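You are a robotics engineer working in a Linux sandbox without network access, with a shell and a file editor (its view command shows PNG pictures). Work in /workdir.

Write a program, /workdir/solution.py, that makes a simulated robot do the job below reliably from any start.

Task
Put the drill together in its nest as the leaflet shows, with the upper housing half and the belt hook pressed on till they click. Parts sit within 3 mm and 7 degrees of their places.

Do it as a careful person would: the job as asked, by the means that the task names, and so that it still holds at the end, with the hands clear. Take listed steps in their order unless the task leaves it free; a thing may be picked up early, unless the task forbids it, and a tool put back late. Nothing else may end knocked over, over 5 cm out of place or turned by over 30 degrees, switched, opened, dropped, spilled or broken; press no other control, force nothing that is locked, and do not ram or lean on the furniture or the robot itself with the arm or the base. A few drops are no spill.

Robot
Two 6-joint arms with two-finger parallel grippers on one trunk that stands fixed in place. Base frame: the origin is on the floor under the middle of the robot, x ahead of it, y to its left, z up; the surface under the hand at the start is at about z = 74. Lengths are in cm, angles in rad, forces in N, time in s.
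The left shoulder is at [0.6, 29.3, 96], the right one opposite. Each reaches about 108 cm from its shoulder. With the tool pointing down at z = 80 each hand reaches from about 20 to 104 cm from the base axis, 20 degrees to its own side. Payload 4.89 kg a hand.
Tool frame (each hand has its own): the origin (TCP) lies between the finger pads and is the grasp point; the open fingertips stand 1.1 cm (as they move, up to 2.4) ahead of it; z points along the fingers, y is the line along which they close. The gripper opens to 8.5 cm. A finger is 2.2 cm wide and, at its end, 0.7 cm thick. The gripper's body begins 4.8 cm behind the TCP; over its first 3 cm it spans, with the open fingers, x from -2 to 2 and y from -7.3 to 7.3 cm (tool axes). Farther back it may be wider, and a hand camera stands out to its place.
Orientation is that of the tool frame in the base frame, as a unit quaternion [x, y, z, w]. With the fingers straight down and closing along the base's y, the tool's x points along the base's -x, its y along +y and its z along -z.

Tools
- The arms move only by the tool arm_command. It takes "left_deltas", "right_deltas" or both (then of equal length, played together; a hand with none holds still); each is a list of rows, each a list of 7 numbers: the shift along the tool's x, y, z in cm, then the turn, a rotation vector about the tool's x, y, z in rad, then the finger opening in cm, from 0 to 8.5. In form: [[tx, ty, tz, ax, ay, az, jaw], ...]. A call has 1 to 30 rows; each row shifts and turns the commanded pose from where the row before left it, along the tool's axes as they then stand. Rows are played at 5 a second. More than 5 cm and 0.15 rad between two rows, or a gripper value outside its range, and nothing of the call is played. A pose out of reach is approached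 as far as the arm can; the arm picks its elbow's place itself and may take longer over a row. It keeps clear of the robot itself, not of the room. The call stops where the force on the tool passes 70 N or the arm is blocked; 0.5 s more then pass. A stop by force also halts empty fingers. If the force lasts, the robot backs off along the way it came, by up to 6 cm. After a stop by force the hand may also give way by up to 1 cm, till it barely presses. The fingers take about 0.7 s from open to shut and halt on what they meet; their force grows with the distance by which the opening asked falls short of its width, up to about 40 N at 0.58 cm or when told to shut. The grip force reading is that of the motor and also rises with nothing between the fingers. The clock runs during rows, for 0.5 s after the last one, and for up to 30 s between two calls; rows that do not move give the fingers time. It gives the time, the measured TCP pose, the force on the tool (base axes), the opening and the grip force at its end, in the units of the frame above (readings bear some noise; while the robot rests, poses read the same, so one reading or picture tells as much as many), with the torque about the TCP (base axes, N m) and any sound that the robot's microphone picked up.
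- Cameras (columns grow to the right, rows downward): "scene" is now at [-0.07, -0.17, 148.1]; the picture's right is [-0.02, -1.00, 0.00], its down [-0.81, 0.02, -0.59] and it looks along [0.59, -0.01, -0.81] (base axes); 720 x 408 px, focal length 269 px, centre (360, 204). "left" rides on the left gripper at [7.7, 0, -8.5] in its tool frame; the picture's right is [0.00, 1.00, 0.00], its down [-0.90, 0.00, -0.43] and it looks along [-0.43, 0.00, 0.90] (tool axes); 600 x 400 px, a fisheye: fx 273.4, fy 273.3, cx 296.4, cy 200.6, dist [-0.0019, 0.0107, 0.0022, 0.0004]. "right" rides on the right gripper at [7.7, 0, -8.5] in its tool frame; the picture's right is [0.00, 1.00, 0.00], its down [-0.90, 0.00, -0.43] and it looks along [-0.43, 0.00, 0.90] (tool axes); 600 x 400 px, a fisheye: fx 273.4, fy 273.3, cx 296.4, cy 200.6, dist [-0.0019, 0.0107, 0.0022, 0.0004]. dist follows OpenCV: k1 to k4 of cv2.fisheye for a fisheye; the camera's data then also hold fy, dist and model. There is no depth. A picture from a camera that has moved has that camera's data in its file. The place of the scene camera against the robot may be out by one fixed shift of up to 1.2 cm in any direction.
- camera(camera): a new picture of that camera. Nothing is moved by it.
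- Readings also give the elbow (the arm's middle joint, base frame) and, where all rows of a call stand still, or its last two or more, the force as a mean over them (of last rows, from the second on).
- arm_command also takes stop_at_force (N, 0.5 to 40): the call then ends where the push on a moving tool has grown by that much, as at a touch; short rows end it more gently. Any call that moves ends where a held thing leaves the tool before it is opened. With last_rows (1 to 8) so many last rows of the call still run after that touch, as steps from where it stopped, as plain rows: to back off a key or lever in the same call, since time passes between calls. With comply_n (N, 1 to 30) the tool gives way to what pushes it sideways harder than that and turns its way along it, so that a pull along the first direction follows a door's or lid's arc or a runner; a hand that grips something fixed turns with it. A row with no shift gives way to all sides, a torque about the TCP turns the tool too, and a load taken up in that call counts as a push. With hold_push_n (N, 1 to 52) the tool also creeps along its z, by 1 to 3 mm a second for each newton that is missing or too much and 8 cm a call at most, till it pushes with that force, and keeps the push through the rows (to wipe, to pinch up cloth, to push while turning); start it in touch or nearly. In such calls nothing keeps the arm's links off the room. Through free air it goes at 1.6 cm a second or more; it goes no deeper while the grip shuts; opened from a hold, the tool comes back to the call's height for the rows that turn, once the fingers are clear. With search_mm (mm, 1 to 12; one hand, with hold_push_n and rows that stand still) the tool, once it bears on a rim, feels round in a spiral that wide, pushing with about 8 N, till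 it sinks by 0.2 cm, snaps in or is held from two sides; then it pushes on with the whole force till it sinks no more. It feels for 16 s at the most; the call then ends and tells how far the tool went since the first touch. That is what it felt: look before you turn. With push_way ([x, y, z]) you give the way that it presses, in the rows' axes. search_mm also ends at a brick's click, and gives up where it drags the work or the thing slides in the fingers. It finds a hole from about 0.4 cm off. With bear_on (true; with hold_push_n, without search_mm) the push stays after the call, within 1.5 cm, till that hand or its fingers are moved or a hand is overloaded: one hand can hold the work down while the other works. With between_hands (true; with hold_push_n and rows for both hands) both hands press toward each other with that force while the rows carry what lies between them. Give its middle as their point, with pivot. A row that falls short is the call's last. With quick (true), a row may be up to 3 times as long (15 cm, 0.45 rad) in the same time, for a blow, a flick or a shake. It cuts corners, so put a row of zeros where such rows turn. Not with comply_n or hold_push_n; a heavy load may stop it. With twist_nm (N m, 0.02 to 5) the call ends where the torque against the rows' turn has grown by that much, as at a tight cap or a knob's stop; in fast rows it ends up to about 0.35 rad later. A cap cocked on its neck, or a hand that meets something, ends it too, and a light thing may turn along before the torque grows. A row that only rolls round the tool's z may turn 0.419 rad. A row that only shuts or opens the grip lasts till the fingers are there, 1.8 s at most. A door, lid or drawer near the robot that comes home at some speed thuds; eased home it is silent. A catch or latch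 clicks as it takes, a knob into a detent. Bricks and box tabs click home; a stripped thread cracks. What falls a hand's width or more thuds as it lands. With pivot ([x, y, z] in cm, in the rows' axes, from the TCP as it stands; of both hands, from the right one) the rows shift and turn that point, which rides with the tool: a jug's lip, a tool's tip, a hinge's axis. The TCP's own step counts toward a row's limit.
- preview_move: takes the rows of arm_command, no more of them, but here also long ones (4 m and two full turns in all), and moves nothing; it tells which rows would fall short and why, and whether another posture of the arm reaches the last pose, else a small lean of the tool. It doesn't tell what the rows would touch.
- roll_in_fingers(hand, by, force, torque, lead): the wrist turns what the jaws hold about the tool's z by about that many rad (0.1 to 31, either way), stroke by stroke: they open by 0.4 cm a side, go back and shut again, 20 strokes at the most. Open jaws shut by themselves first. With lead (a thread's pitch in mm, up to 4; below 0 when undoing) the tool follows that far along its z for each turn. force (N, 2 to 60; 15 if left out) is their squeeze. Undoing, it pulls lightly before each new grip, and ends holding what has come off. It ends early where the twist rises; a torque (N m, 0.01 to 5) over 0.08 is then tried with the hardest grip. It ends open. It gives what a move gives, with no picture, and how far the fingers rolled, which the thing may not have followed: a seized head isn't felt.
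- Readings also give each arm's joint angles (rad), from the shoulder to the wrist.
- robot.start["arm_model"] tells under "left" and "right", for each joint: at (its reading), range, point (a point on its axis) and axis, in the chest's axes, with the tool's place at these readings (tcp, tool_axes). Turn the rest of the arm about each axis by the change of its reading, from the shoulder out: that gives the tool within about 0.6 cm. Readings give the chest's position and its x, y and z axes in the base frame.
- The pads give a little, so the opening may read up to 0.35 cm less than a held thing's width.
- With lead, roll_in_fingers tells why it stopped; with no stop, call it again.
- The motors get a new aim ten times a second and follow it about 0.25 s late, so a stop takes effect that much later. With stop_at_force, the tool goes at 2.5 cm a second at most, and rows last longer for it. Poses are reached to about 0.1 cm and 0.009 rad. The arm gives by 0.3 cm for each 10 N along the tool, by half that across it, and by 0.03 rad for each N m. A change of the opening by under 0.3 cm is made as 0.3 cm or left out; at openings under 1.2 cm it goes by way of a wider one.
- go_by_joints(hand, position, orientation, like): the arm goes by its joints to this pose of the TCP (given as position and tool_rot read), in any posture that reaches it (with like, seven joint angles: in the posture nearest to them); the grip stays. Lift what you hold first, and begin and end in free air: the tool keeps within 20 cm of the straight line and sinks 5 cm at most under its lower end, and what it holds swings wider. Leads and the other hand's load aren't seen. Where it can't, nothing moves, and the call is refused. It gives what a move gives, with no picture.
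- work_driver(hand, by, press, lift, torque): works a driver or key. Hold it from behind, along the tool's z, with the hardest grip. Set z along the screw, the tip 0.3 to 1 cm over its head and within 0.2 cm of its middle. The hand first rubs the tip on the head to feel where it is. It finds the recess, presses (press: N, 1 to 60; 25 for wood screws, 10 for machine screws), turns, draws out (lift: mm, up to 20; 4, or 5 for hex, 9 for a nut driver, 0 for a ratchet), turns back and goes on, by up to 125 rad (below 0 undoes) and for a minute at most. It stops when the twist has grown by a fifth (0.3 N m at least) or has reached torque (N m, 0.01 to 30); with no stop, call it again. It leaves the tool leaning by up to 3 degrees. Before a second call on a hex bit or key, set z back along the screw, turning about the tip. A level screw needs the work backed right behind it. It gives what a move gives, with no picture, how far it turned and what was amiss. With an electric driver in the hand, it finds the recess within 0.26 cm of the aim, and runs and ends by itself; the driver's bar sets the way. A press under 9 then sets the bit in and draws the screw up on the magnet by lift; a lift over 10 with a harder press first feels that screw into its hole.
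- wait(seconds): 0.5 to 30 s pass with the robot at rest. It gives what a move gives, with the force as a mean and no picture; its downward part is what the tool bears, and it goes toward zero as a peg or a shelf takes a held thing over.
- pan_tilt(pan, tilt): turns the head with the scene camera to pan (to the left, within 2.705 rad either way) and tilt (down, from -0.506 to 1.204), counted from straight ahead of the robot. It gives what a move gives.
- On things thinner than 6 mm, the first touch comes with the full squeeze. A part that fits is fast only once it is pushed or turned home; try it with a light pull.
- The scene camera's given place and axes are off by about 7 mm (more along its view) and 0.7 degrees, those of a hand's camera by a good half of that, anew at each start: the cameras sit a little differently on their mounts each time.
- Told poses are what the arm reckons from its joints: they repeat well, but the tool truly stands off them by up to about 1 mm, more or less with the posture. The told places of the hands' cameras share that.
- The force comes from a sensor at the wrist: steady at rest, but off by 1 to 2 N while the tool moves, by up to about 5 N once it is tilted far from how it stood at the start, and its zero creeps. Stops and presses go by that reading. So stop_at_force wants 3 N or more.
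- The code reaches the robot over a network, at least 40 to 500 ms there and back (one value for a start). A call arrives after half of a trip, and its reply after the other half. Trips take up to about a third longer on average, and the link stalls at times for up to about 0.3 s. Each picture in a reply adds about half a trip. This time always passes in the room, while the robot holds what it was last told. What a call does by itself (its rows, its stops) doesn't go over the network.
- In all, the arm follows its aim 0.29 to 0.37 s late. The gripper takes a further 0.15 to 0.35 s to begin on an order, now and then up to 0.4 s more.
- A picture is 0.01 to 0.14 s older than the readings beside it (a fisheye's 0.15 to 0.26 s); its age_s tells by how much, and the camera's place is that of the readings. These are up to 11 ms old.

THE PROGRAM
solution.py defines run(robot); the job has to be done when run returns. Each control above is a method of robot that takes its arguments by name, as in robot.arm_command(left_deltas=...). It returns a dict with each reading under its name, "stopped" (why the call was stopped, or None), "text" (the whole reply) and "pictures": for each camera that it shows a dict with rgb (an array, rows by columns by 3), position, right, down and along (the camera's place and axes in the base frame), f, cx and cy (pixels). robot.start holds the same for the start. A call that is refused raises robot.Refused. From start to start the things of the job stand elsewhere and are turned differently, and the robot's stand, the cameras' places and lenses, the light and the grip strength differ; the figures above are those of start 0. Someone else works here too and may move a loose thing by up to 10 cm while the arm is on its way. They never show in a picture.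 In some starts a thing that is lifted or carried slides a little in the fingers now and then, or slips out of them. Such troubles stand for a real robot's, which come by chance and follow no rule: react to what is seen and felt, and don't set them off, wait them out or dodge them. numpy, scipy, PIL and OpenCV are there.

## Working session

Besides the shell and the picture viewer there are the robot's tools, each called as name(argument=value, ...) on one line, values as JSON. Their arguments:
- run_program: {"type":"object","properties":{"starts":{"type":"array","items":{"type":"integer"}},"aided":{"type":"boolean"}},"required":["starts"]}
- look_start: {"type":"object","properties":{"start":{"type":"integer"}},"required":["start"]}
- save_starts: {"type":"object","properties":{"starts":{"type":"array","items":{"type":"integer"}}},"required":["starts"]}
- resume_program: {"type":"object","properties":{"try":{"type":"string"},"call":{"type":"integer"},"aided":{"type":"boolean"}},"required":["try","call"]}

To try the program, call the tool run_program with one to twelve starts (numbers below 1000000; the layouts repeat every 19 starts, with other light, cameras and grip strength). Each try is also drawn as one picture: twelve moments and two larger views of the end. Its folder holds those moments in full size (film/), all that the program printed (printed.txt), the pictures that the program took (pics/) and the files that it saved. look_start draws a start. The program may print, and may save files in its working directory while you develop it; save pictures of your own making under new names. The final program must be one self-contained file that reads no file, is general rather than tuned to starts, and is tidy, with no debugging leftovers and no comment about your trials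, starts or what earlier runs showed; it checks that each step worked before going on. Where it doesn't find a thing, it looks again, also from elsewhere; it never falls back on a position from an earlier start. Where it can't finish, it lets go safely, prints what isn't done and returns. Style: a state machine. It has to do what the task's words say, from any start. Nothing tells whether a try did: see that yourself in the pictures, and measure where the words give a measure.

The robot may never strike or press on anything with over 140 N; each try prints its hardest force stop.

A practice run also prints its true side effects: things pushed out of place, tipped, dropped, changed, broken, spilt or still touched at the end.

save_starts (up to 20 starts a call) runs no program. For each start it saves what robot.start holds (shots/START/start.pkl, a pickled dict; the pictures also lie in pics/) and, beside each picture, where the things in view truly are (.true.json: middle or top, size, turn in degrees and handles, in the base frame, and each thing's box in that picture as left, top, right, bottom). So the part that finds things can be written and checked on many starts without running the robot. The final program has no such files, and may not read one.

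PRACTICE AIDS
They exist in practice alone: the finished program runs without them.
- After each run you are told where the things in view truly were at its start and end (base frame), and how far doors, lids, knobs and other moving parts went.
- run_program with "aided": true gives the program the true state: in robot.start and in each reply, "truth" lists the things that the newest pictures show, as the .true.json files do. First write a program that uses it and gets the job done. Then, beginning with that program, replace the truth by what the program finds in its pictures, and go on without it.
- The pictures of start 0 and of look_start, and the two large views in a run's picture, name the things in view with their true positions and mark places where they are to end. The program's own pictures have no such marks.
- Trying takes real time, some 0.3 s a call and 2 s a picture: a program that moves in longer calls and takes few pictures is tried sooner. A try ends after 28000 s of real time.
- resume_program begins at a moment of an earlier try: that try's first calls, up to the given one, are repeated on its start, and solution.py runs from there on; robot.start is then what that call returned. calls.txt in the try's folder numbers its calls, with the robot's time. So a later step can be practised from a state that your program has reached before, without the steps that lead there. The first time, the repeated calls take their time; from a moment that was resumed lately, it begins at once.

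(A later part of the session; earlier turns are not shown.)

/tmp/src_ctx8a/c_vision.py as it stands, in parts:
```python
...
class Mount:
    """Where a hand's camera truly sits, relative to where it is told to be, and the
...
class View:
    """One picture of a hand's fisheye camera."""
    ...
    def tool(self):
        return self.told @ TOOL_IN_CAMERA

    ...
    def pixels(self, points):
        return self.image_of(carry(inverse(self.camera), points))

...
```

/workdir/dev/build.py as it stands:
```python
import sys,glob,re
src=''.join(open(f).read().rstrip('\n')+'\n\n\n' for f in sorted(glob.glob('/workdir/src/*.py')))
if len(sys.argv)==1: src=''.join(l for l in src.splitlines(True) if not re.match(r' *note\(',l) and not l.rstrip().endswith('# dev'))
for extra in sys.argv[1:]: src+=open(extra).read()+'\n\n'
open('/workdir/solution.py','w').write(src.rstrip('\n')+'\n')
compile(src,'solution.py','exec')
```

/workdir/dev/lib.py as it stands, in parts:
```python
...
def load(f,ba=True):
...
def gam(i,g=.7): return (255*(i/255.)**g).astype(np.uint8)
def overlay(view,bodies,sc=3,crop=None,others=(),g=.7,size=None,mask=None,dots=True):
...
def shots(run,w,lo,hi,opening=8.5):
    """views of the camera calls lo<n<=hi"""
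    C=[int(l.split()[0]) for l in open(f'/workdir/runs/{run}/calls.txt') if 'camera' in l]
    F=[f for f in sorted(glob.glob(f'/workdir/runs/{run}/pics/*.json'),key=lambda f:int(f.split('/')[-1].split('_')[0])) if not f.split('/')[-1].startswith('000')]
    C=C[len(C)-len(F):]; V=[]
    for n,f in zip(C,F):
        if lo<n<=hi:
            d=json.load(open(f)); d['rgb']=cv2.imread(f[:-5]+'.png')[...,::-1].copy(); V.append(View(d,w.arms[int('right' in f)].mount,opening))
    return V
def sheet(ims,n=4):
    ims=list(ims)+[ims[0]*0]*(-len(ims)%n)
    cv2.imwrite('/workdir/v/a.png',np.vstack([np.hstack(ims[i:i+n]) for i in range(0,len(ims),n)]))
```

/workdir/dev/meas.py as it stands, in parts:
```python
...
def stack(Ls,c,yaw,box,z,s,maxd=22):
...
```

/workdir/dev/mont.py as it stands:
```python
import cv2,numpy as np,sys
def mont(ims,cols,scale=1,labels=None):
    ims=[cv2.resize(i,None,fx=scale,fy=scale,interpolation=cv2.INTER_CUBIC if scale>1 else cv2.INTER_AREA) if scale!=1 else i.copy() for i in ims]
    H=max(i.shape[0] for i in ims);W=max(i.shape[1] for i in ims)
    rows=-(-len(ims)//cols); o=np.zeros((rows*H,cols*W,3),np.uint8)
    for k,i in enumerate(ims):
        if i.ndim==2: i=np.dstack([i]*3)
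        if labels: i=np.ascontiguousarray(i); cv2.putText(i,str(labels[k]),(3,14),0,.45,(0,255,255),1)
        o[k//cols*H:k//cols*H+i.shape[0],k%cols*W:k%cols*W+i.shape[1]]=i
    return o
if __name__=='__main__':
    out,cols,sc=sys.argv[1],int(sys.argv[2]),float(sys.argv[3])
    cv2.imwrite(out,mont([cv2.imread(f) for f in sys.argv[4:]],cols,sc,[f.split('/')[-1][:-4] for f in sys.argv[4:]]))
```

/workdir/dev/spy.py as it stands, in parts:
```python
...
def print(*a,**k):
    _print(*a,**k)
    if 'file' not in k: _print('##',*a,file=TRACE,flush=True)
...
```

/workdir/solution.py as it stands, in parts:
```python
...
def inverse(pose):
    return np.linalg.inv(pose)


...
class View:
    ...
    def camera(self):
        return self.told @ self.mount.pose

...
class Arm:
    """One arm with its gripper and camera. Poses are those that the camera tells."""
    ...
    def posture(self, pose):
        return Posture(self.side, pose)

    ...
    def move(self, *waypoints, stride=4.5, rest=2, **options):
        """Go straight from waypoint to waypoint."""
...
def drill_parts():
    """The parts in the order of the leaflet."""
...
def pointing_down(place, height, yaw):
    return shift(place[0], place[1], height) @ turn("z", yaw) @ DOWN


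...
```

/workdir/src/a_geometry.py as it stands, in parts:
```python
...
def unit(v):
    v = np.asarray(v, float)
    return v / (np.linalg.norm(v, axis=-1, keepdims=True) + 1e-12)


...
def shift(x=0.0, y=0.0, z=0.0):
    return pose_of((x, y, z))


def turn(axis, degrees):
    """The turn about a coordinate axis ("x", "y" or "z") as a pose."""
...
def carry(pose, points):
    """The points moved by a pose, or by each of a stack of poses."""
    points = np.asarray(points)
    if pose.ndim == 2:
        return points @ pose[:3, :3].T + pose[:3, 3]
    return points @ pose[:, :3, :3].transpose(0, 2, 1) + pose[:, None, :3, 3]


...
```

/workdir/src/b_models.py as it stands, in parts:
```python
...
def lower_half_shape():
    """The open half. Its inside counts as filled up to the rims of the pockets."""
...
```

run_program(starts=[1000,1001,1002,1003,1004])

```text
start 1000: the program ran to its end; ended at 901 s after 372 calls; force stops 0; side effects: none; picture: runs/045_start1000/film.png
truly, at the start (base frame, cm): lower housing half middle [55.6, 16.0, 75.9], turned -60.0 degrees; drive unit middle [47.4, -13.9, 76.5], turned 88.0 degrees; speed trigger middle [62.8, -49.1, 74.9], turned -35.0 degrees; motor controller middle [71.8, -5.3, 75.7], turned 56.0 degrees; terminal block middle [78.3, -26.1, 76.0], turned -51.0 degrees; lamp module middle [57.0, -34.6, 74.7], turned 83.0 degrees; gear selector middle [87.2, -12.7, 74.5], turned -36.0 degrees; reversing bar middle [61.5, -38.5, 77.4], turned -90.0 degrees; upper housing half middle [58.7, 39.8, 76.3], turned 90.0 degrees; belt hook middle [72.6, 29.3, 74.7], turned 11.0 degrees; leaflet middle [95.2, 11.2, 87.3], turned -83.0 degrees
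truly, at the end (base frame, cm): lower housing half middle [70.0, 3.7, 77.1], turned -90.0 degrees; drive unit middle [76.8, -1.6, 78.8], turned -90.0 degrees; speed trigger middle [71.7, 3.4, 78.8], turned -90.0 degrees; terminal block middle [61.3, 4.3, 78.8], turned 90.0 degrees; reversing bar middle [74.0, 4.2, 78.8], turned -90.0 degrees; upper housing half middle [69.9, 3.8, 81.1], turned -90.0 degrees; belt hook middle [63.2, 3.8, 83.5], turned -90.0 degrees
lower housing half: in place
drive unit: in place
speed trigger: in place
motor controller: in place
terminal block: in place
lamp module: in place
gear selector: in place
reversing bar: in place
upper housing half: in place
belt hook: in place
The drill is put together.

start 1001: the program ran to its end; ended at 1006 s after 425 calls; force stops 0; side effects: none; picture: runs/045_start1001/film.png
truly, at the start (base frame, cm): lower housing half middle [64.4, 18.0, 76.3], turned -90.0 degrees; drive unit middle [64.5, -15.3, 77.3], turned -36.0 degrees; speed trigger middle [78.8, 2.2, 75.3], turned -84.0 degrees; motor controller middle [52.2, -12.1, 75.4], turned 99.0 degrees; terminal block middle [60.0, -45.6, 76.0], turned -82.0 degrees; lamp module middle [68.3, -2.8, 75.7], turned -124.0 degrees; gear selector middle [41.2, -37.0, 74.9], turned 177.0 degrees; reversing bar middle [56.5, -43.5, 77.4], turned -90.0 degrees; upper housing half middle [48.6, 37.9, 76.3], turned 138.0 degrees; belt hook middle [42.8, 11.3, 74.7], turned 143.0 degrees
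truly, at the end (base frame, cm): lower housing half middle [65.0, -1.3, 77.1], turned -90.0 degrees; drive unit middle [71.8, -6.6, 78.8], turned -90.0 degrees; speed trigger middle [66.7, -1.7, 78.8], turned -90.0 degrees; terminal block middle [56.2, -0.6, 78.8], turned 90.0 degrees; reversing bar middle [69.0, -0.9, 78.8], turned -90.0 degrees; upper housing half middle [64.9, -1.3, 81.2], turned -90.0 degrees; belt hook middle [58.2, -1.3, 83.5], turned -90.0 degrees
lower housing half: in place
drive unit: in place
speed trigger: in place
motor controller: in place
terminal block: in place
lamp module: in place
gear selector: in place
reversing bar: in place
upper housing half: in place
belt hook: in place
The drill is put together.

start 1002: the program ran to its end; ended at 940 s after 401 calls; force stops 0; side effects: none; picture: runs/045_start1002/film.png
truly, at the start (base frame, cm): lower housing half middle [63.1, 28.3, 75.9], turned -88.0 degrees; drive unit middle [62.1, -7.2, 77.2], turned 14.0 degrees; speed trigger middle [61.0, 7.5, 75.7], turned 155.0 degrees; motor controller middle [46.9, -2.2, 75.4], turned -117.0 degrees; terminal block middle [36.7, -15.2, 75.4], turned 60.0 degrees; lamp module middle [58.4, -31.6, 75.5], turned 60.0 degrees; gear selector middle [44.0, -23.2, 74.9], turned 32.0 degrees; reversing bar middle [51.5, -33.5, 77.4], turned -90.0 degrees; upper housing half middle [52.4, 48.4, 76.3], turned -91.0 degrees; belt hook middle [40.8, 30.5, 74.7], turned 96.0 degrees
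truly, at the end (base frame, cm): lower housing half middle [59.9, 8.8, 77.1], turned -90.0 degrees; drive unit middle [66.8, 3.5, 78.7], turned -90.0 degrees; speed trigger middle [61.6, 8.4, 78.8], turned -90.0 degrees; terminal block middle [51.3, 9.4, 78.8], turned 90.0 degrees; reversing bar middle [63.9, 9.2, 78.8], turned -90.0 degrees; upper housing half middle [59.8, 8.8, 81.1], turned -90.0 degrees; belt hook middle [53.2, 8.8, 83.5], turned -90.0 degrees
lower housing half: in place
drive unit: in place
speed trigger: in place
motor controller: in place
terminal block: in place
lamp module: in place
gear selector: in place
reversing bar: in place
upper housing half: in place
A catch has sprung open.
upper housing half: in place
belt hook: in place
The drill is put together.

start 1003: the program ran to its end; ended at 1081 s after 455 calls; force stops 0; side effects: none; picture: runs/045_start1003/film.png
truly, at the start (base frame, cm): lower housing half middle [62.1, 17.4, 75.9], turned 90.0 degrees; drive unit middle [64.8, -15.6, 76.9], turned 32.0 degrees; speed trigger middle [50.5, -20.1, 75.5], turned 100.0 degrees; motor controller middle [45.7, -3.5, 75.0], turned -28.0 degrees; terminal block middle [49.9, -44.6, 74.6], turned 139.0 degrees; lamp module middle [65.4, -2.3, 75.7], turned 35.0 degrees; gear selector middle [67.5, -30.8, 75.5], turned 120.0 degrees; reversing bar middle [51.5, -38.5, 77.4], turned -90.0 degrees; upper housing half middle [69.3, 37.8, 76.3], turned -99.0 degrees; belt hook middle [47.9, 28.5, 74.7], turned 152.0 degrees; leaflet middle [89.0, 0.7, 87.3], turned -86.0 degrees
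truly, at the end (base frame, cm): lower housing half middle [60.0, 3.8, 77.1], turned -90.0 degrees; drive unit middle [66.8, -1.5, 78.7], turned -90.0 degrees; speed trigger middle [61.7, 3.3, 78.8], turned -90.0 degrees; terminal block middle [51.3, 4.4, 78.8], turned -91.0 degrees; reversing bar middle [64.0, 4.2, 78.8], turned -90.0 degrees; upper housing half middle [59.9, 3.8, 81.1], turned -90.0 degrees; belt hook middle [53.2, 3.8, 83.5], turned -90.0 degrees
SET_ASIDE: something is under the drive unit
lower housing half: in place
drive unit: in place
speed trigger: in place
motor controller: in place
terminal block: in place
lamp module: in place
gear selector: in place
reversing bar: in place
upper housing half: in place
belt hook: in place
The drill is put together.

start 1004: the program ran to its end; ended at 909 s after 410 calls; force stops 0; side effects: none; picture: runs/045_start1004/film.png
truly, at the start (base frame, cm): lower housing half middle [51.0, 29.2, 75.9], turned 23.0 degrees; drive unit middle [52.5, -4.0, 76.6], turned 156.0 degrees; speed trigger middle [71.6, -23.8, 75.3], turned 9.0 degrees; motor controller middle [53.8, -34.4, 74.9], turned 169.0 degrees; terminal block middle [74.1, -2.6, 76.2], turned 168.0 degrees; lamp module middle [69.6, 0.9, 75.7], turned 116.0 degrees; gear selector middle [59.1, -45.5, 74.9], turned -141.0 degrees; reversing bar middle [61.5, -38.5, 77.4], turned -90.0 degrees; upper housing half middle [76.7, 44.6, 76.3], turned 102.0 degrees; belt hook middle [55.5, 10.0, 74.7], turned 159.0 degrees
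truly, at the end (base frame, cm): lower housing half middle [70.0, 3.8, 77.1], turned -90.0 degrees; drive unit middle [76.9, -1.4, 78.8], turned -90.0 degrees; speed trigger middle [71.6, 3.4, 78.8], turned -90.0 degrees; terminal block middle [61.3, 4.3, 78.8], turned 90.0 degrees; reversing bar middle [73.9, 4.2, 78.8], turned -90.0 degrees; upper housing half middle [69.9, 3.8, 81.1], turned -90.0 degrees; belt hook middle [63.2, 3.8, 83.5], turned -90.0 degrees
lower housing half: in place
drive unit: in place
speed trigger: in place
motor controller: in place
terminal block: in place
TAKE: the fingers did not close on the lamp module
lamp module: in place
gear selector: in place
reversing bar: in place
upper housing half: in place
belt hook: in place
The drill is put together.
```

```bash
cd /workdir; ls runs/045_start1002; ls runs/045_start1002/pics | wc -l; ls runs/045_start1002/pics | tail -30 | tr '\n' ' '; cat runs/045_start1002/printed.txt; grep -c camera runs/045_start1002/calls.txt; tail -130 runs/045_start1002/calls.txt | awk '{printf "%s:%s:%s  ",$1,$2,substr($4,1,3)}'; cat dev/t67.py
```

```text
calls.txt
film
film.png
pics
printed.txt
solution.py
196
379_left.json 379_left.png 381_left.json 381_left.png 389_left.json 389_left.png 391_left.json 391_left.png 393_left.json 393_left.png 406_left.json 406_left.png 408_left.json 408_left.png 420_left.json 420_left.png 422_left.json 422_left.png 424_left.json 424_left.png 426_left.json 426_left.png 428_left.json 428_left.png 437_left.json 437_left.png 446_left.json 446_left.png 448_left.json 448_left.png lower housing half: in place
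drive unit: in place
speed trigger: in place
motor controller: in place
terminal block: in place
lamp module: in place
gear selector: in place
reversing bar: in place
upper housing half: in place
A catch has sprung open.
upper housing half: in place
belt hook: in place
The drill is put together.
95
272:650.7:cam  273:653.0:arm  274:655.6:arm  275:657.6:arm  276:659.1:arm  277:660.7:arm  278:662.9:arm  279:665.4:arm  280:667.2:arm  281:669.4:arm  282:670.5:arm  283:671.7:arm  284:675.0:arm  285:679.2:arm  286:680.7:arm  287:682.3:arm  288:684.9:arm  289:687.3:arm  290:687.4:cam  291:692.3:arm  292:692.5:cam  293:698.8:arm  294:699.0:cam  295:703.6:arm  296:703.8:cam  297:707.8:arm  298:707.9:cam  299:710.3:arm  300:711.6:arm  301:712.8:arm  302:713.9:arm  303:715.1:arm  304:716.2:arm  305:717.4:arm  306:719.8:arm  307:721.9:arm  308:723.6:arm  309:725.2:arm  310:728.8:arm  311:728.9:cam  312:731.3:arm  313:732.5:arm  314:733.7:arm  315:734.8:arm  316:736.0:arm  317:740.7:arm  318:742.5:arm  319:744.0:arm  320:745.6:arm  321:748.1:arm  322:750.3:arm  323:750.5:cam  324:755.2:arm  325:755.4:cam  326:759.4:arm  327:759.5:cam  328:765.0:arm  329:765.2:cam  330:778.2:arm  331:781.4:arm  332:781.6:cam  333:787.1:arm  334:787.3:cam  335:791.6:arm  336:791.8:cam  337:794.0:arm  338:796.6:arm  339:797.8:arm  340:800.1:arm  341:802.1:arm  342:803.6:arm  343:805.4:arm  344:805.6:cam  345:810.0:arm  346:810.2:cam  347:813.3:arm  348:813.4:cam  349:817.1:arm  350:818.2:arm  351:819.4:arm  352:823.7:arm  353:826.4:arm  354:829.2:arm  355:831.4:arm  356:832.9:arm  357:834.7:arm  358:836.8:arm  359:838.9:arm  360:839.1:cam  361:844.5:arm  362:844.7:cam  363:847.4:arm  364:852.8:arm  365:855.0:arm  366:857.3:arm  367:860.0:arm  368:862.8:arm  369:864.4:arm  370:866.1:arm  371:868.8:arm  372:871.9:arm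  373:872.1:cam  374:877.6:arm  375:877.8:cam  376:882.2:arm  377:882.4:cam  378:887.2:arm  379:887.4:cam  380:891.9:arm  381:892.1:cam  382:894.4:arm  383:897.0:arm  384:899.3:arm  385:901.3:arm  386:902.9:arm  387:904.6:arm  388:911.0:arm  389:911.2:cam  390:913.3:arm  391:915.1:arm  392:917.9:arm  393:920.3:arm  394:921.8:arm  395:923.4:arm  396:925.7:arm  397:929.8:arm  398:929.9:cam  399:934.8:arm  400:935.0:cam  401:939.9:arm  from lib import *
ims=[]
for run in sys.argv[1:]:
  for l in logs(run):
    if l['tag'] in('pushed','seat') and l['name']=='gear selector':
        w,V=revive(run,l); sc=w.scene; goal=sc.goal_of(sc.parts[6]); print(run,l['n'],l['tag'],l['truth'].get('gear selector'),l['truth']['lower housing half'])
        for v in V: ims.append(overlay(v,[],crop=(goal[:3,3],2.5),size=300))
sheet(ims,4)
```

```bash
cd /workdir/dev; export OMP_NUM_THREADS=1 OPENBLAS_NUM_THREADS=1; cat > ver.py <<'EOT'
"""unaided runs: top views of the open housing just before closing, and the selector at the end. usage: ver.py RUN:x:y ..."""
from lib import *
rows=[]
for a in sys.argv[1:]:
    run,x,y=a.split(':'); c=np.array([float(x),float(y),77.1]); H=shift(*c)@turn('z',-90)@shift(*-lower_half_shape().middle)
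    F=sorted(glob.glob(f'/workdir/runs/{run}/pics/*.json'),key=lambda f:int(f.split('/')[-1].split('_')[0])); V=[]
    for f in F:
        if 'scene' in f: continue
        d=json.load(open(f)); d['rgb']=None; v=View(d,Mount(),8.5); v.f=f; V.append(v)
    def ld(v): v.rgb=cv2.imread(v.f[:-5]+'.png')[...,::-1].copy(); return v
    inside=[v for v in V if np.linalg.norm((v.tool[:3,3]-c)[:2])<4 and 87.6<v.tool[2,3]<89.2]
    k=V.index(inside[-1]); ims=[]
    for v in inside[-2:]:
        ld(v); sc=20; X,Y=np.meshgrid(np.arange(-7,9,1/sc),np.arange(12,-11,-1/sc))
        px=v.pixels(carry(H,np.stack([X,Y,X*0+.6],-1).reshape(-1,3))).reshape(*X.shape,2).astype(np.float32)
        ims.append(cv2.remap(gam(v.rgb)[...,::-1].copy(),px[...,0],px[...,1],cv2.INTER_CUBIC))
    s=carry(H,(1.845,10.0,0)); late=sorted([v for v in V[k+5:] if v.tool[2,3]>86 and np.linalg.norm((v.tool[:3,3]-c)[:2])<9],key=lambda v:-unit(v.eye-s)@H[:3,1])[:2]
    ims.append(np.vstack([overlay(ld(v),[],crop=(s,2.5),size=230) for v in late]))
    row=np.hstack(ims); cv2.putText(row,run,(5,18),0,.6,(0,255,255),2); rows.append(row)
    print(run,[v.f.split('/')[-1] for v in inside[-2:]+late])
sheet(rows,2)
EOT
python ver.py 045_start1000:70:3.7 045_start1001:65:-1.3 045_start1002:59.9:8.8 045_start1003:60:3.8 045_start1004:70:3.8
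```

```text
045_start1000 ['351_right.json', '371_left.json', '419_left.json', '416_left.json']
045_start1001 ['398_right.json', '400_right.json', '441_left.json', '473_left.json']
045_start1002 ['371_right.json', '373_right.json', '408_left.json', '422_left.json']
045_start1003 ['443_right.json', '460_left.json', '503_left.json', '501_left.json']
045_start1004 ['386_right.json', '407_left.json', '455_left.json', '453_left.json']
```

View /workdir/v/a.png

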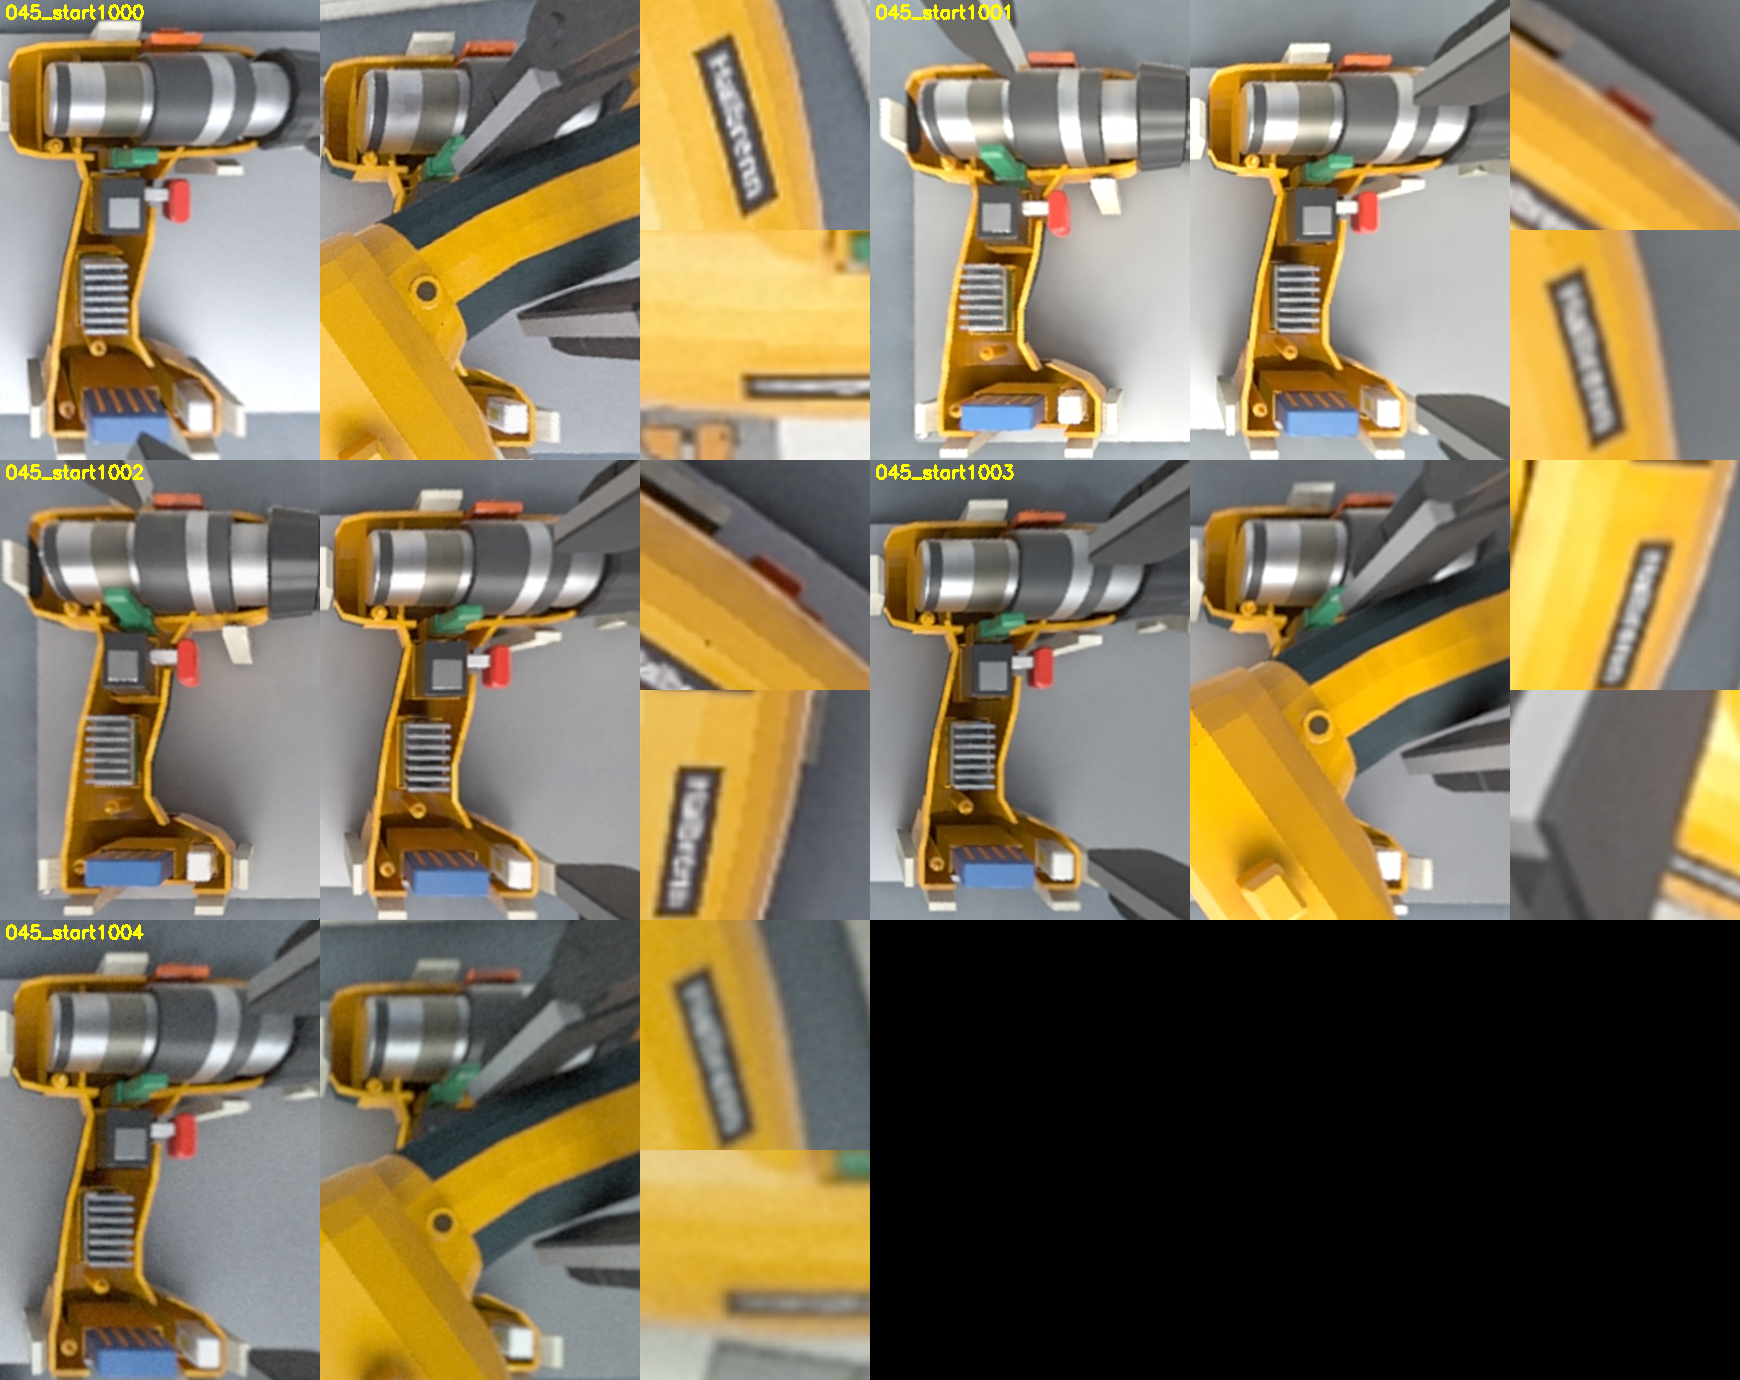

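```bash
cd /workdir; cat > dev/x4.py <<'EOT'
def run(robot):
    readings=dict(robot.start); T={}
    arms=[Arm(robot,n,readings) for n in('left','right')]
    def look(arm):
        for t in robot.camera(camera=arm.name).get('truth') or []: T[t['name']]=t
    for a in arms: look(a)
    for t in robot.camera(camera='scene').get('truth') or []: T[t['name']]=t
    arm=arms[0]; arm.move(pointing_down((55,20),105,0)); look(arm)
    c=np.array(T['lower housing half']['centre']); H=shift(*c)@turn('z',-90)@shift(*-lower_half_shape().middle)
    s=carry(H,(1.845,9.86,0))
    if s[1]<0:
        arm.move(pointing_down((35,58),103,0)); arm=arms[1]; arm.move(pointing_down((55,-20),105,0))
    for dx,yaw,h in((-1,90,89),(-2,120,88),(-2,140,88)):
        p=pointing_down(s+(dx,0,0),h,yaw*-arm.side)
        for lean in (0,8,16):
            q=shift(*p[:3,3])@turn('y',-lean)@shift(*-p[:3,3])@p
            if arm.posture(q).possible: break
        if arm.posture(q).possible: arm.move(q,stop_at_force=8) if dx!=-1 else arm.move(shift(z=4)@q,q); look(arm)
        if 'gear selector' in T: break
    lo=T['lower housing half']; H=shift(*lo['centre'])@turn('z',lo['yaw'])@shift(*-lower_half_shape().middle)
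    for p in drill_parts():
        if p.name in T:
            t=T[p.name]; print(p.name,(carry(inverse(H),np.array(t['centre']))-carry(p.goal,p.shape.middle)).round(2),'tilt',t['tilt'],'yaw',t['yaw'])
EOT
python dev/build.py dev/x4.py; sed -i 's/^\( *\)note(.*$/\1pass/' solution.py; python -c "compile(open('solution.py').read(),'s','exec')"
```

```text
(no output)
```

resume_program(try="045_start1002", call=401, aided=true)

```text
start 1002: the program ran to its end; ended at 948 s after 7 calls; force stops 0; side effects: none; picture: runs/046_start1002/film.png
truly, at the start (base frame, cm): lower housing half middle [63.1, 28.3, 75.9], turned -88.0 degrees; drive unit middle [62.1, -7.2, 77.2], turned 14.0 degrees; speed trigger middle [61.0, 7.5, 75.7], turned 155.0 degrees; motor controller middle [46.9, -2.2, 75.4], turned -117.0 degrees; terminal block middle [36.7, -15.2, 75.4], turned 60.0 degrees; lamp module middle [58.4, -31.6, 75.5], turned 60.0 degrees; gear selector middle [44.0, -23.2, 74.9], turned 32.0 degrees; reversing bar middle [51.5, -33.5, 77.4], turned -90.0 degrees; upper housing half middle [52.4, 48.4, 76.3], turned -91.0 degrees; belt hook middle [40.8, 30.5, 74.7], turned 96.0 degrees
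truly, at the end (base frame, cm): lower housing half middle [59.9, 8.8, 77.1], turned -90.0 degrees; drive unit middle [66.8, 3.5, 78.7], turned -90.0 degrees; speed trigger middle [61.6, 8.4, 78.8], turned -90.0 degrees; terminal block middle [51.3, 9.4, 78.8], turned 90.0 degrees; gear selector middle [69.8, 7.0, 78.8], turned -90.0 degrees; reversing bar middle [63.9, 9.2, 78.8], turned -90.0 degrees; upper housing half middle [59.8, 8.8, 81.1], turned -90.0 degrees; belt hook middle [53.2, 8.8, 83.5], turned -90.0 degrees; leaflet middle [90.6, 14.2, 87.3], turned -83.0 degrees
lower housing half [0. 0. 0.] tilt 0 yaw -90.0
drive unit [ 0.13 -0.09 -0.12] tilt 11 yaw -90.0
speed trigger [-0.02 -0.07 -0.08] tilt 0 yaw -90.0
motor controller [ 0.04 -0.07 -0.04] tilt 0 yaw -90.0
terminal block [-0.02  0.02 -0.07] tilt 0 yaw 90.0
lamp module [-0.01 -0.08 -0.07] tilt 0 yaw 90.0
gear selector [-0.04 -0.09 -0.07] tilt 0 yaw -90.0
reversing bar [-0.01 -0.06 -0.07] tilt 0 yaw -90.0
upper housing half [ 0.   -0.1  -0.04] tilt 0 yaw -90.0
belt hook [-0.04 -0.04 -0.02] tilt 0 yaw -90.0
```

```bash
cd /workdir; cp dev/prod_v1.py solution.py; md5sum solution.py
```

```text
afef3e29eace4e2a62b656a34734dadf  solution.py
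```

run_program(starts=[1005,1006,1007,1008,1009])

```text
start 1005: the program ran to its end; ended at 788 s after 352 calls; force stops 0; side effects: none; picture: runs/047_start1005/film.png
truly, at the start (base frame, cm): lower housing half middle [45.4, 19.9, 75.9], turned 132.0 degrees; drive unit middle [46.9, -21.2, 76.5], turned -105.0 degrees; speed trigger middle [66.6, -42.4, 74.9], turned 58.0 degrees; motor controller middle [79.4, 13.5, 74.9], turned -139.0 degrees; terminal block middle [58.9, -36.7, 76.0], turned -176.0 degrees; lamp module middle [77.1, -37.3, 74.9], turned -162.0 degrees; gear selector middle [51.7, 1.0, 74.5], turned 82.0 degrees; reversing bar middle [56.5, -33.5, 77.4], turned -90.0 degrees; upper housing half middle [73.2, 43.9, 76.3], turned 60.0 degrees; belt hook middle [49.6, 42.3, 74.7], turned -170.0 degrees; leaflet middle [97.2, 4.6, 87.3], turned -87.0 degrees
truly, at the end (base frame, cm): lower housing half middle [65.0, 8.7, 77.1], turned -90.0 degrees; drive unit middle [71.8, 3.5, 78.8], turned -90.0 degrees; speed trigger middle [66.7, 8.3, 78.8], turned -91.0 degrees; terminal block middle [56.3, 9.3, 78.8], turned -90.0 degrees; reversing bar middle [69.0, 9.1, 78.8], turned -89.0 degrees; upper housing half middle [64.9, 8.7, 81.1], turned -90.0 degrees; belt hook middle [58.2, 8.7, 83.5], turned -90.0 degrees
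lower housing half: in place
drive unit: in place
speed trigger: in place
motor controller: in place
terminal block: in place
lamp module: in place
gear selector: in place
reversing bar: in place
upper housing half: in place
belt hook: in place
The drill is put together.

start 1006: the program ran to its end; ended at 750 s after 327 calls; force stops 0; side effects: none; picture: runs/047_start1006/film.png
truly, at the start (base frame, cm): lower housing half middle [54.4, 13.2, 76.1], turned -109.0 degrees; drive unit middle [62.3, -51.6, 76.5], turned -168.0 degrees; speed trigger middle [65.9, -24.5, 75.1], turned -176.0 degrees; motor controller middle [79.9, -42.2, 74.9], turned -168.0 degrees; terminal block middle [46.4, -36.4, 75.4], turned -140.0 degrees; lamp module middle [47.0, 0.8, 74.9], turned 51.0 degrees; gear selector middle [57.7, -20.2, 75.5], turned 37.0 degrees; reversing bar middle [56.5, -43.5, 77.4], turned -90.0 degrees; upper housing half middle [63.8, 42.4, 76.3], turned 45.0 degrees; belt hook middle [70.4, 10.2, 74.7], turned -22.0 degrees
truly, at the end (base frame, cm): lower housing half middle [65.0, -1.2, 77.1], turned -90.0 degrees; drive unit middle [71.8, -6.6, 78.7], turned -90.0 degrees; speed trigger middle [66.6, -1.6, 78.8], turned -90.0 degrees; terminal block middle [56.2, -0.5, 78.8], turned -90.0 degrees; gear selector middle [74.9, -3.1, 78.8], turned -90.0 degrees; reversing bar middle [68.9, -0.8, 78.8], turned -90.0 degrees; upper housing half middle [64.9, -1.2, 81.1], turned -91.0 degrees; belt hook middle [58.2, -1.1, 83.5], turned -90.0 degrees
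lower housing half: in place
drive unit: in place
speed trigger: in place
motor controller: in place
terminal block: in place
lamp module: in place
gear selector: in place
reversing bar: in place
upper housing half: in place
belt hook: in place
The drill is put together.

start 1007: the program ran to its end; ended at 784 s after 345 calls; force stops 0; side effects: none; picture: runs/047_start1007/film.png
truly, at the start (base frame, cm): lower housing half middle [59.4, 13.0, 76.3], turned -90.0 degrees; drive unit middle [49.8, -16.3, 77.2], turned -21.0 degrees; speed trigger middle [62.7, -53.9, 74.9], turned -33.0 degrees; motor controller middle [43.0, -45.5, 74.9], turned 87.0 degrees; terminal block middle [45.0, -38.0, 75.4], turned -113.0 degrees; lamp module middle [65.2, -15.5, 75.7], turned 62.0 degrees; gear selector middle [62.1, -34.9, 74.9], turned -101.0 degrees; reversing bar middle [51.5, -48.5, 77.4], turned -90.0 degrees; upper housing half middle [57.6, 33.5, 76.3], turned -169.0 degrees; belt hook middle [43.9, 22.6, 74.7], turned -178.0 degrees
truly, at the end (base frame, cm): lower housing half middle [59.9, -6.2, 77.1], turned -90.0 degrees; drive unit middle [66.8, -11.5, 78.7], turned -90.0 degrees; speed trigger middle [61.6, -6.6, 78.8], turned -90.0 degrees; terminal block middle [51.3, -5.6, 78.8], turned -90.0 degrees; reversing bar middle [63.9, -5.8, 78.8], turned -90.0 degrees; upper housing half middle [59.8, -6.2, 81.1], turned -90.0 degrees; belt hook middle [53.2, -6.2, 83.5], turned -90.0 degrees
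lower housing half: in place
drive unit: in place
speed trigger: in place
motor controller: in place
terminal block: in place
lamp module: in place
gear selector: in place
reversing bar: in place
upper housing half: in place
belt hook: in place
The drill is put together.

start 1008: the program ran to its end; ended at 939 s after 436 calls; force stops 0; side effects: none; picture: runs/047_start1008/film.png
truly, at the start (base frame, cm): lower housing half middle [79.4, 28.0, 76.3], turned -90.0 degrees; drive unit middle [70.6, -3.4, 77.3], turned -176.0 degrees; speed trigger middle [84.8, -5.5, 75.7], turned 128.0 degrees; motor controller middle [69.0, -11.6, 75.5], turned -51.0 degrees; terminal block middle [81.2, -18.3, 74.6], turned 69.0 degrees; lamp module middle [82.0, 9.4, 75.7], turned 35.0 degrees; gear selector middle [77.1, -20.6, 75.1], turned -6.0 degrees; reversing bar middle [71.5, -33.5, 77.4], turned -90.0 degrees; upper housing half middle [83.8, 47.6, 76.3], turned -119.0 degrees; belt hook middle [58.6, 16.8, 74.7], turned 10.0 degrees
truly, at the end (base frame, cm): lower housing half middle [80.0, 8.7, 77.1], turned -91.0 degrees; drive unit middle [86.8, 3.4, 78.8], turned -90.0 degrees; speed trigger middle [81.6, 8.3, 78.8], turned -91.0 degrees; terminal block middle [71.2, 9.5, 78.8], turned 89.0 degrees; gear selector middle [89.8, 6.8, 78.8], turned -90.0 degrees; reversing bar middle [83.9, 9.1, 78.8], turned -91.0 degrees; upper housing half middle [79.9, 8.7, 81.2], turned -91.0 degrees; belt hook middle [73.2, 8.8, 83.5], turned -91.0 degrees
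lower housing half: in place
drive unit: in place
speed trigger: in place
motor controller: in place
terminal block: in place
lamp module: in place
gear selector: in place
reversing bar: in place
upper housing half: in place
belt hook: in place
The drill is put together.

start 1009: the program ran to its end; ended at 1052 s after 470 calls; force stops 0; side effects: none; picture: runs/047_start1009/film.png
truly, at the start (base frame, cm): lower housing half middle [59.4, 28.0, 76.3], turned -90.0 degrees; drive unit middle [53.2, 1.1, 77.3], turned 6.0 degrees; speed trigger middle [41.2, -9.7, 74.9], turned 0.0 degrees; motor controller middle [47.3, -30.5, 75.2], turned -109.0 degrees; terminal block middle [61.3, -16.7, 74.6], turned -71.0 degrees; lamp module middle [64.9, -34.7, 74.5], turned -94.0 degrees; gear selector middle [81.2, -23.4, 74.9], turned 10.0 degrees; reversing bar middle [51.5, -33.5, 77.4], turned -90.0 degrees; upper housing half middle [65.1, 54.3, 76.3], turned 141.0 degrees; belt hook middle [47.9, 47.6, 74.7], turned 113.0 degrees; leaflet middle [82.4, 5.4, 87.3], turned -87.0 degrees
truly, at the end (base frame, cm): lower housing half middle [60.0, 8.7, 77.1], turned -90.0 degrees; drive unit middle [66.8, 3.3, 78.8], turned -90.0 degrees; speed trigger middle [61.7, 8.3, 78.8], turned -90.0 degrees; terminal block middle [51.3, 9.4, 78.8], turned 90.0 degrees; reversing bar middle [63.9, 9.1, 78.8], turned -90.0 degrees; upper housing half middle [59.9, 8.7, 81.1], turned -90.0 degrees; belt hook middle [53.2, 8.8, 83.5], turned -90.0 degrees
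lower housing half: in place
drive unit: in place
TAKE: the fingers did not close on the speed trigger
speed trigger: in place
motor controller: in place
TAKE: the fingers did not get down to the terminal block
terminal block: in place
lamp module: in place
gear selector: in place
reversing bar: in place
upper housing half: in place
TAKE: the belt hook did not come up
belt hook: in place
The drill is put together.
```

```bash
cd /workdir/dev; export OMP_NUM_THREADS=1 OPENBLAS_NUM_THREADS=1
python - <<'EOT'
s=open('ver.py').read()
s=s.replace("for v in inside[-2:]:","j=next(i for i in range(len(inside)-1,0,-1) if V.index(inside[i])-V.index(inside[i-1])==1 and np.linalg.norm((inside[i].tool[:3,3]-inside[i-1].tool[:3,3]))<2); inside=inside[:j+1]\n    for v in inside[-2:]:")
open('ver.py','w').write(s)
EOT
python ver.py 047_start1005:65:8.7 047_start1006:65:-1.2 047_start1007:59.9:-6.2 047_start1008:80:8.7 047_start1009:60:8.7
```

```text
047_start1005 ['325_right.json', '327_right.json', '396_left.json', '394_left.json']
047_start1006 ['294_right.json', '296_right.json', '371_right.json', '369_right.json']
047_start1007 ['319_right.json', '321_right.json', '388_left.json', '386_left.json']
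047_start1008 ['410_right.json', '412_right.json', '481_right.json', '479_right.json']
047_start1009 ['426_right.json', '428_right.json', '517_left.json', '519_left.json']
```

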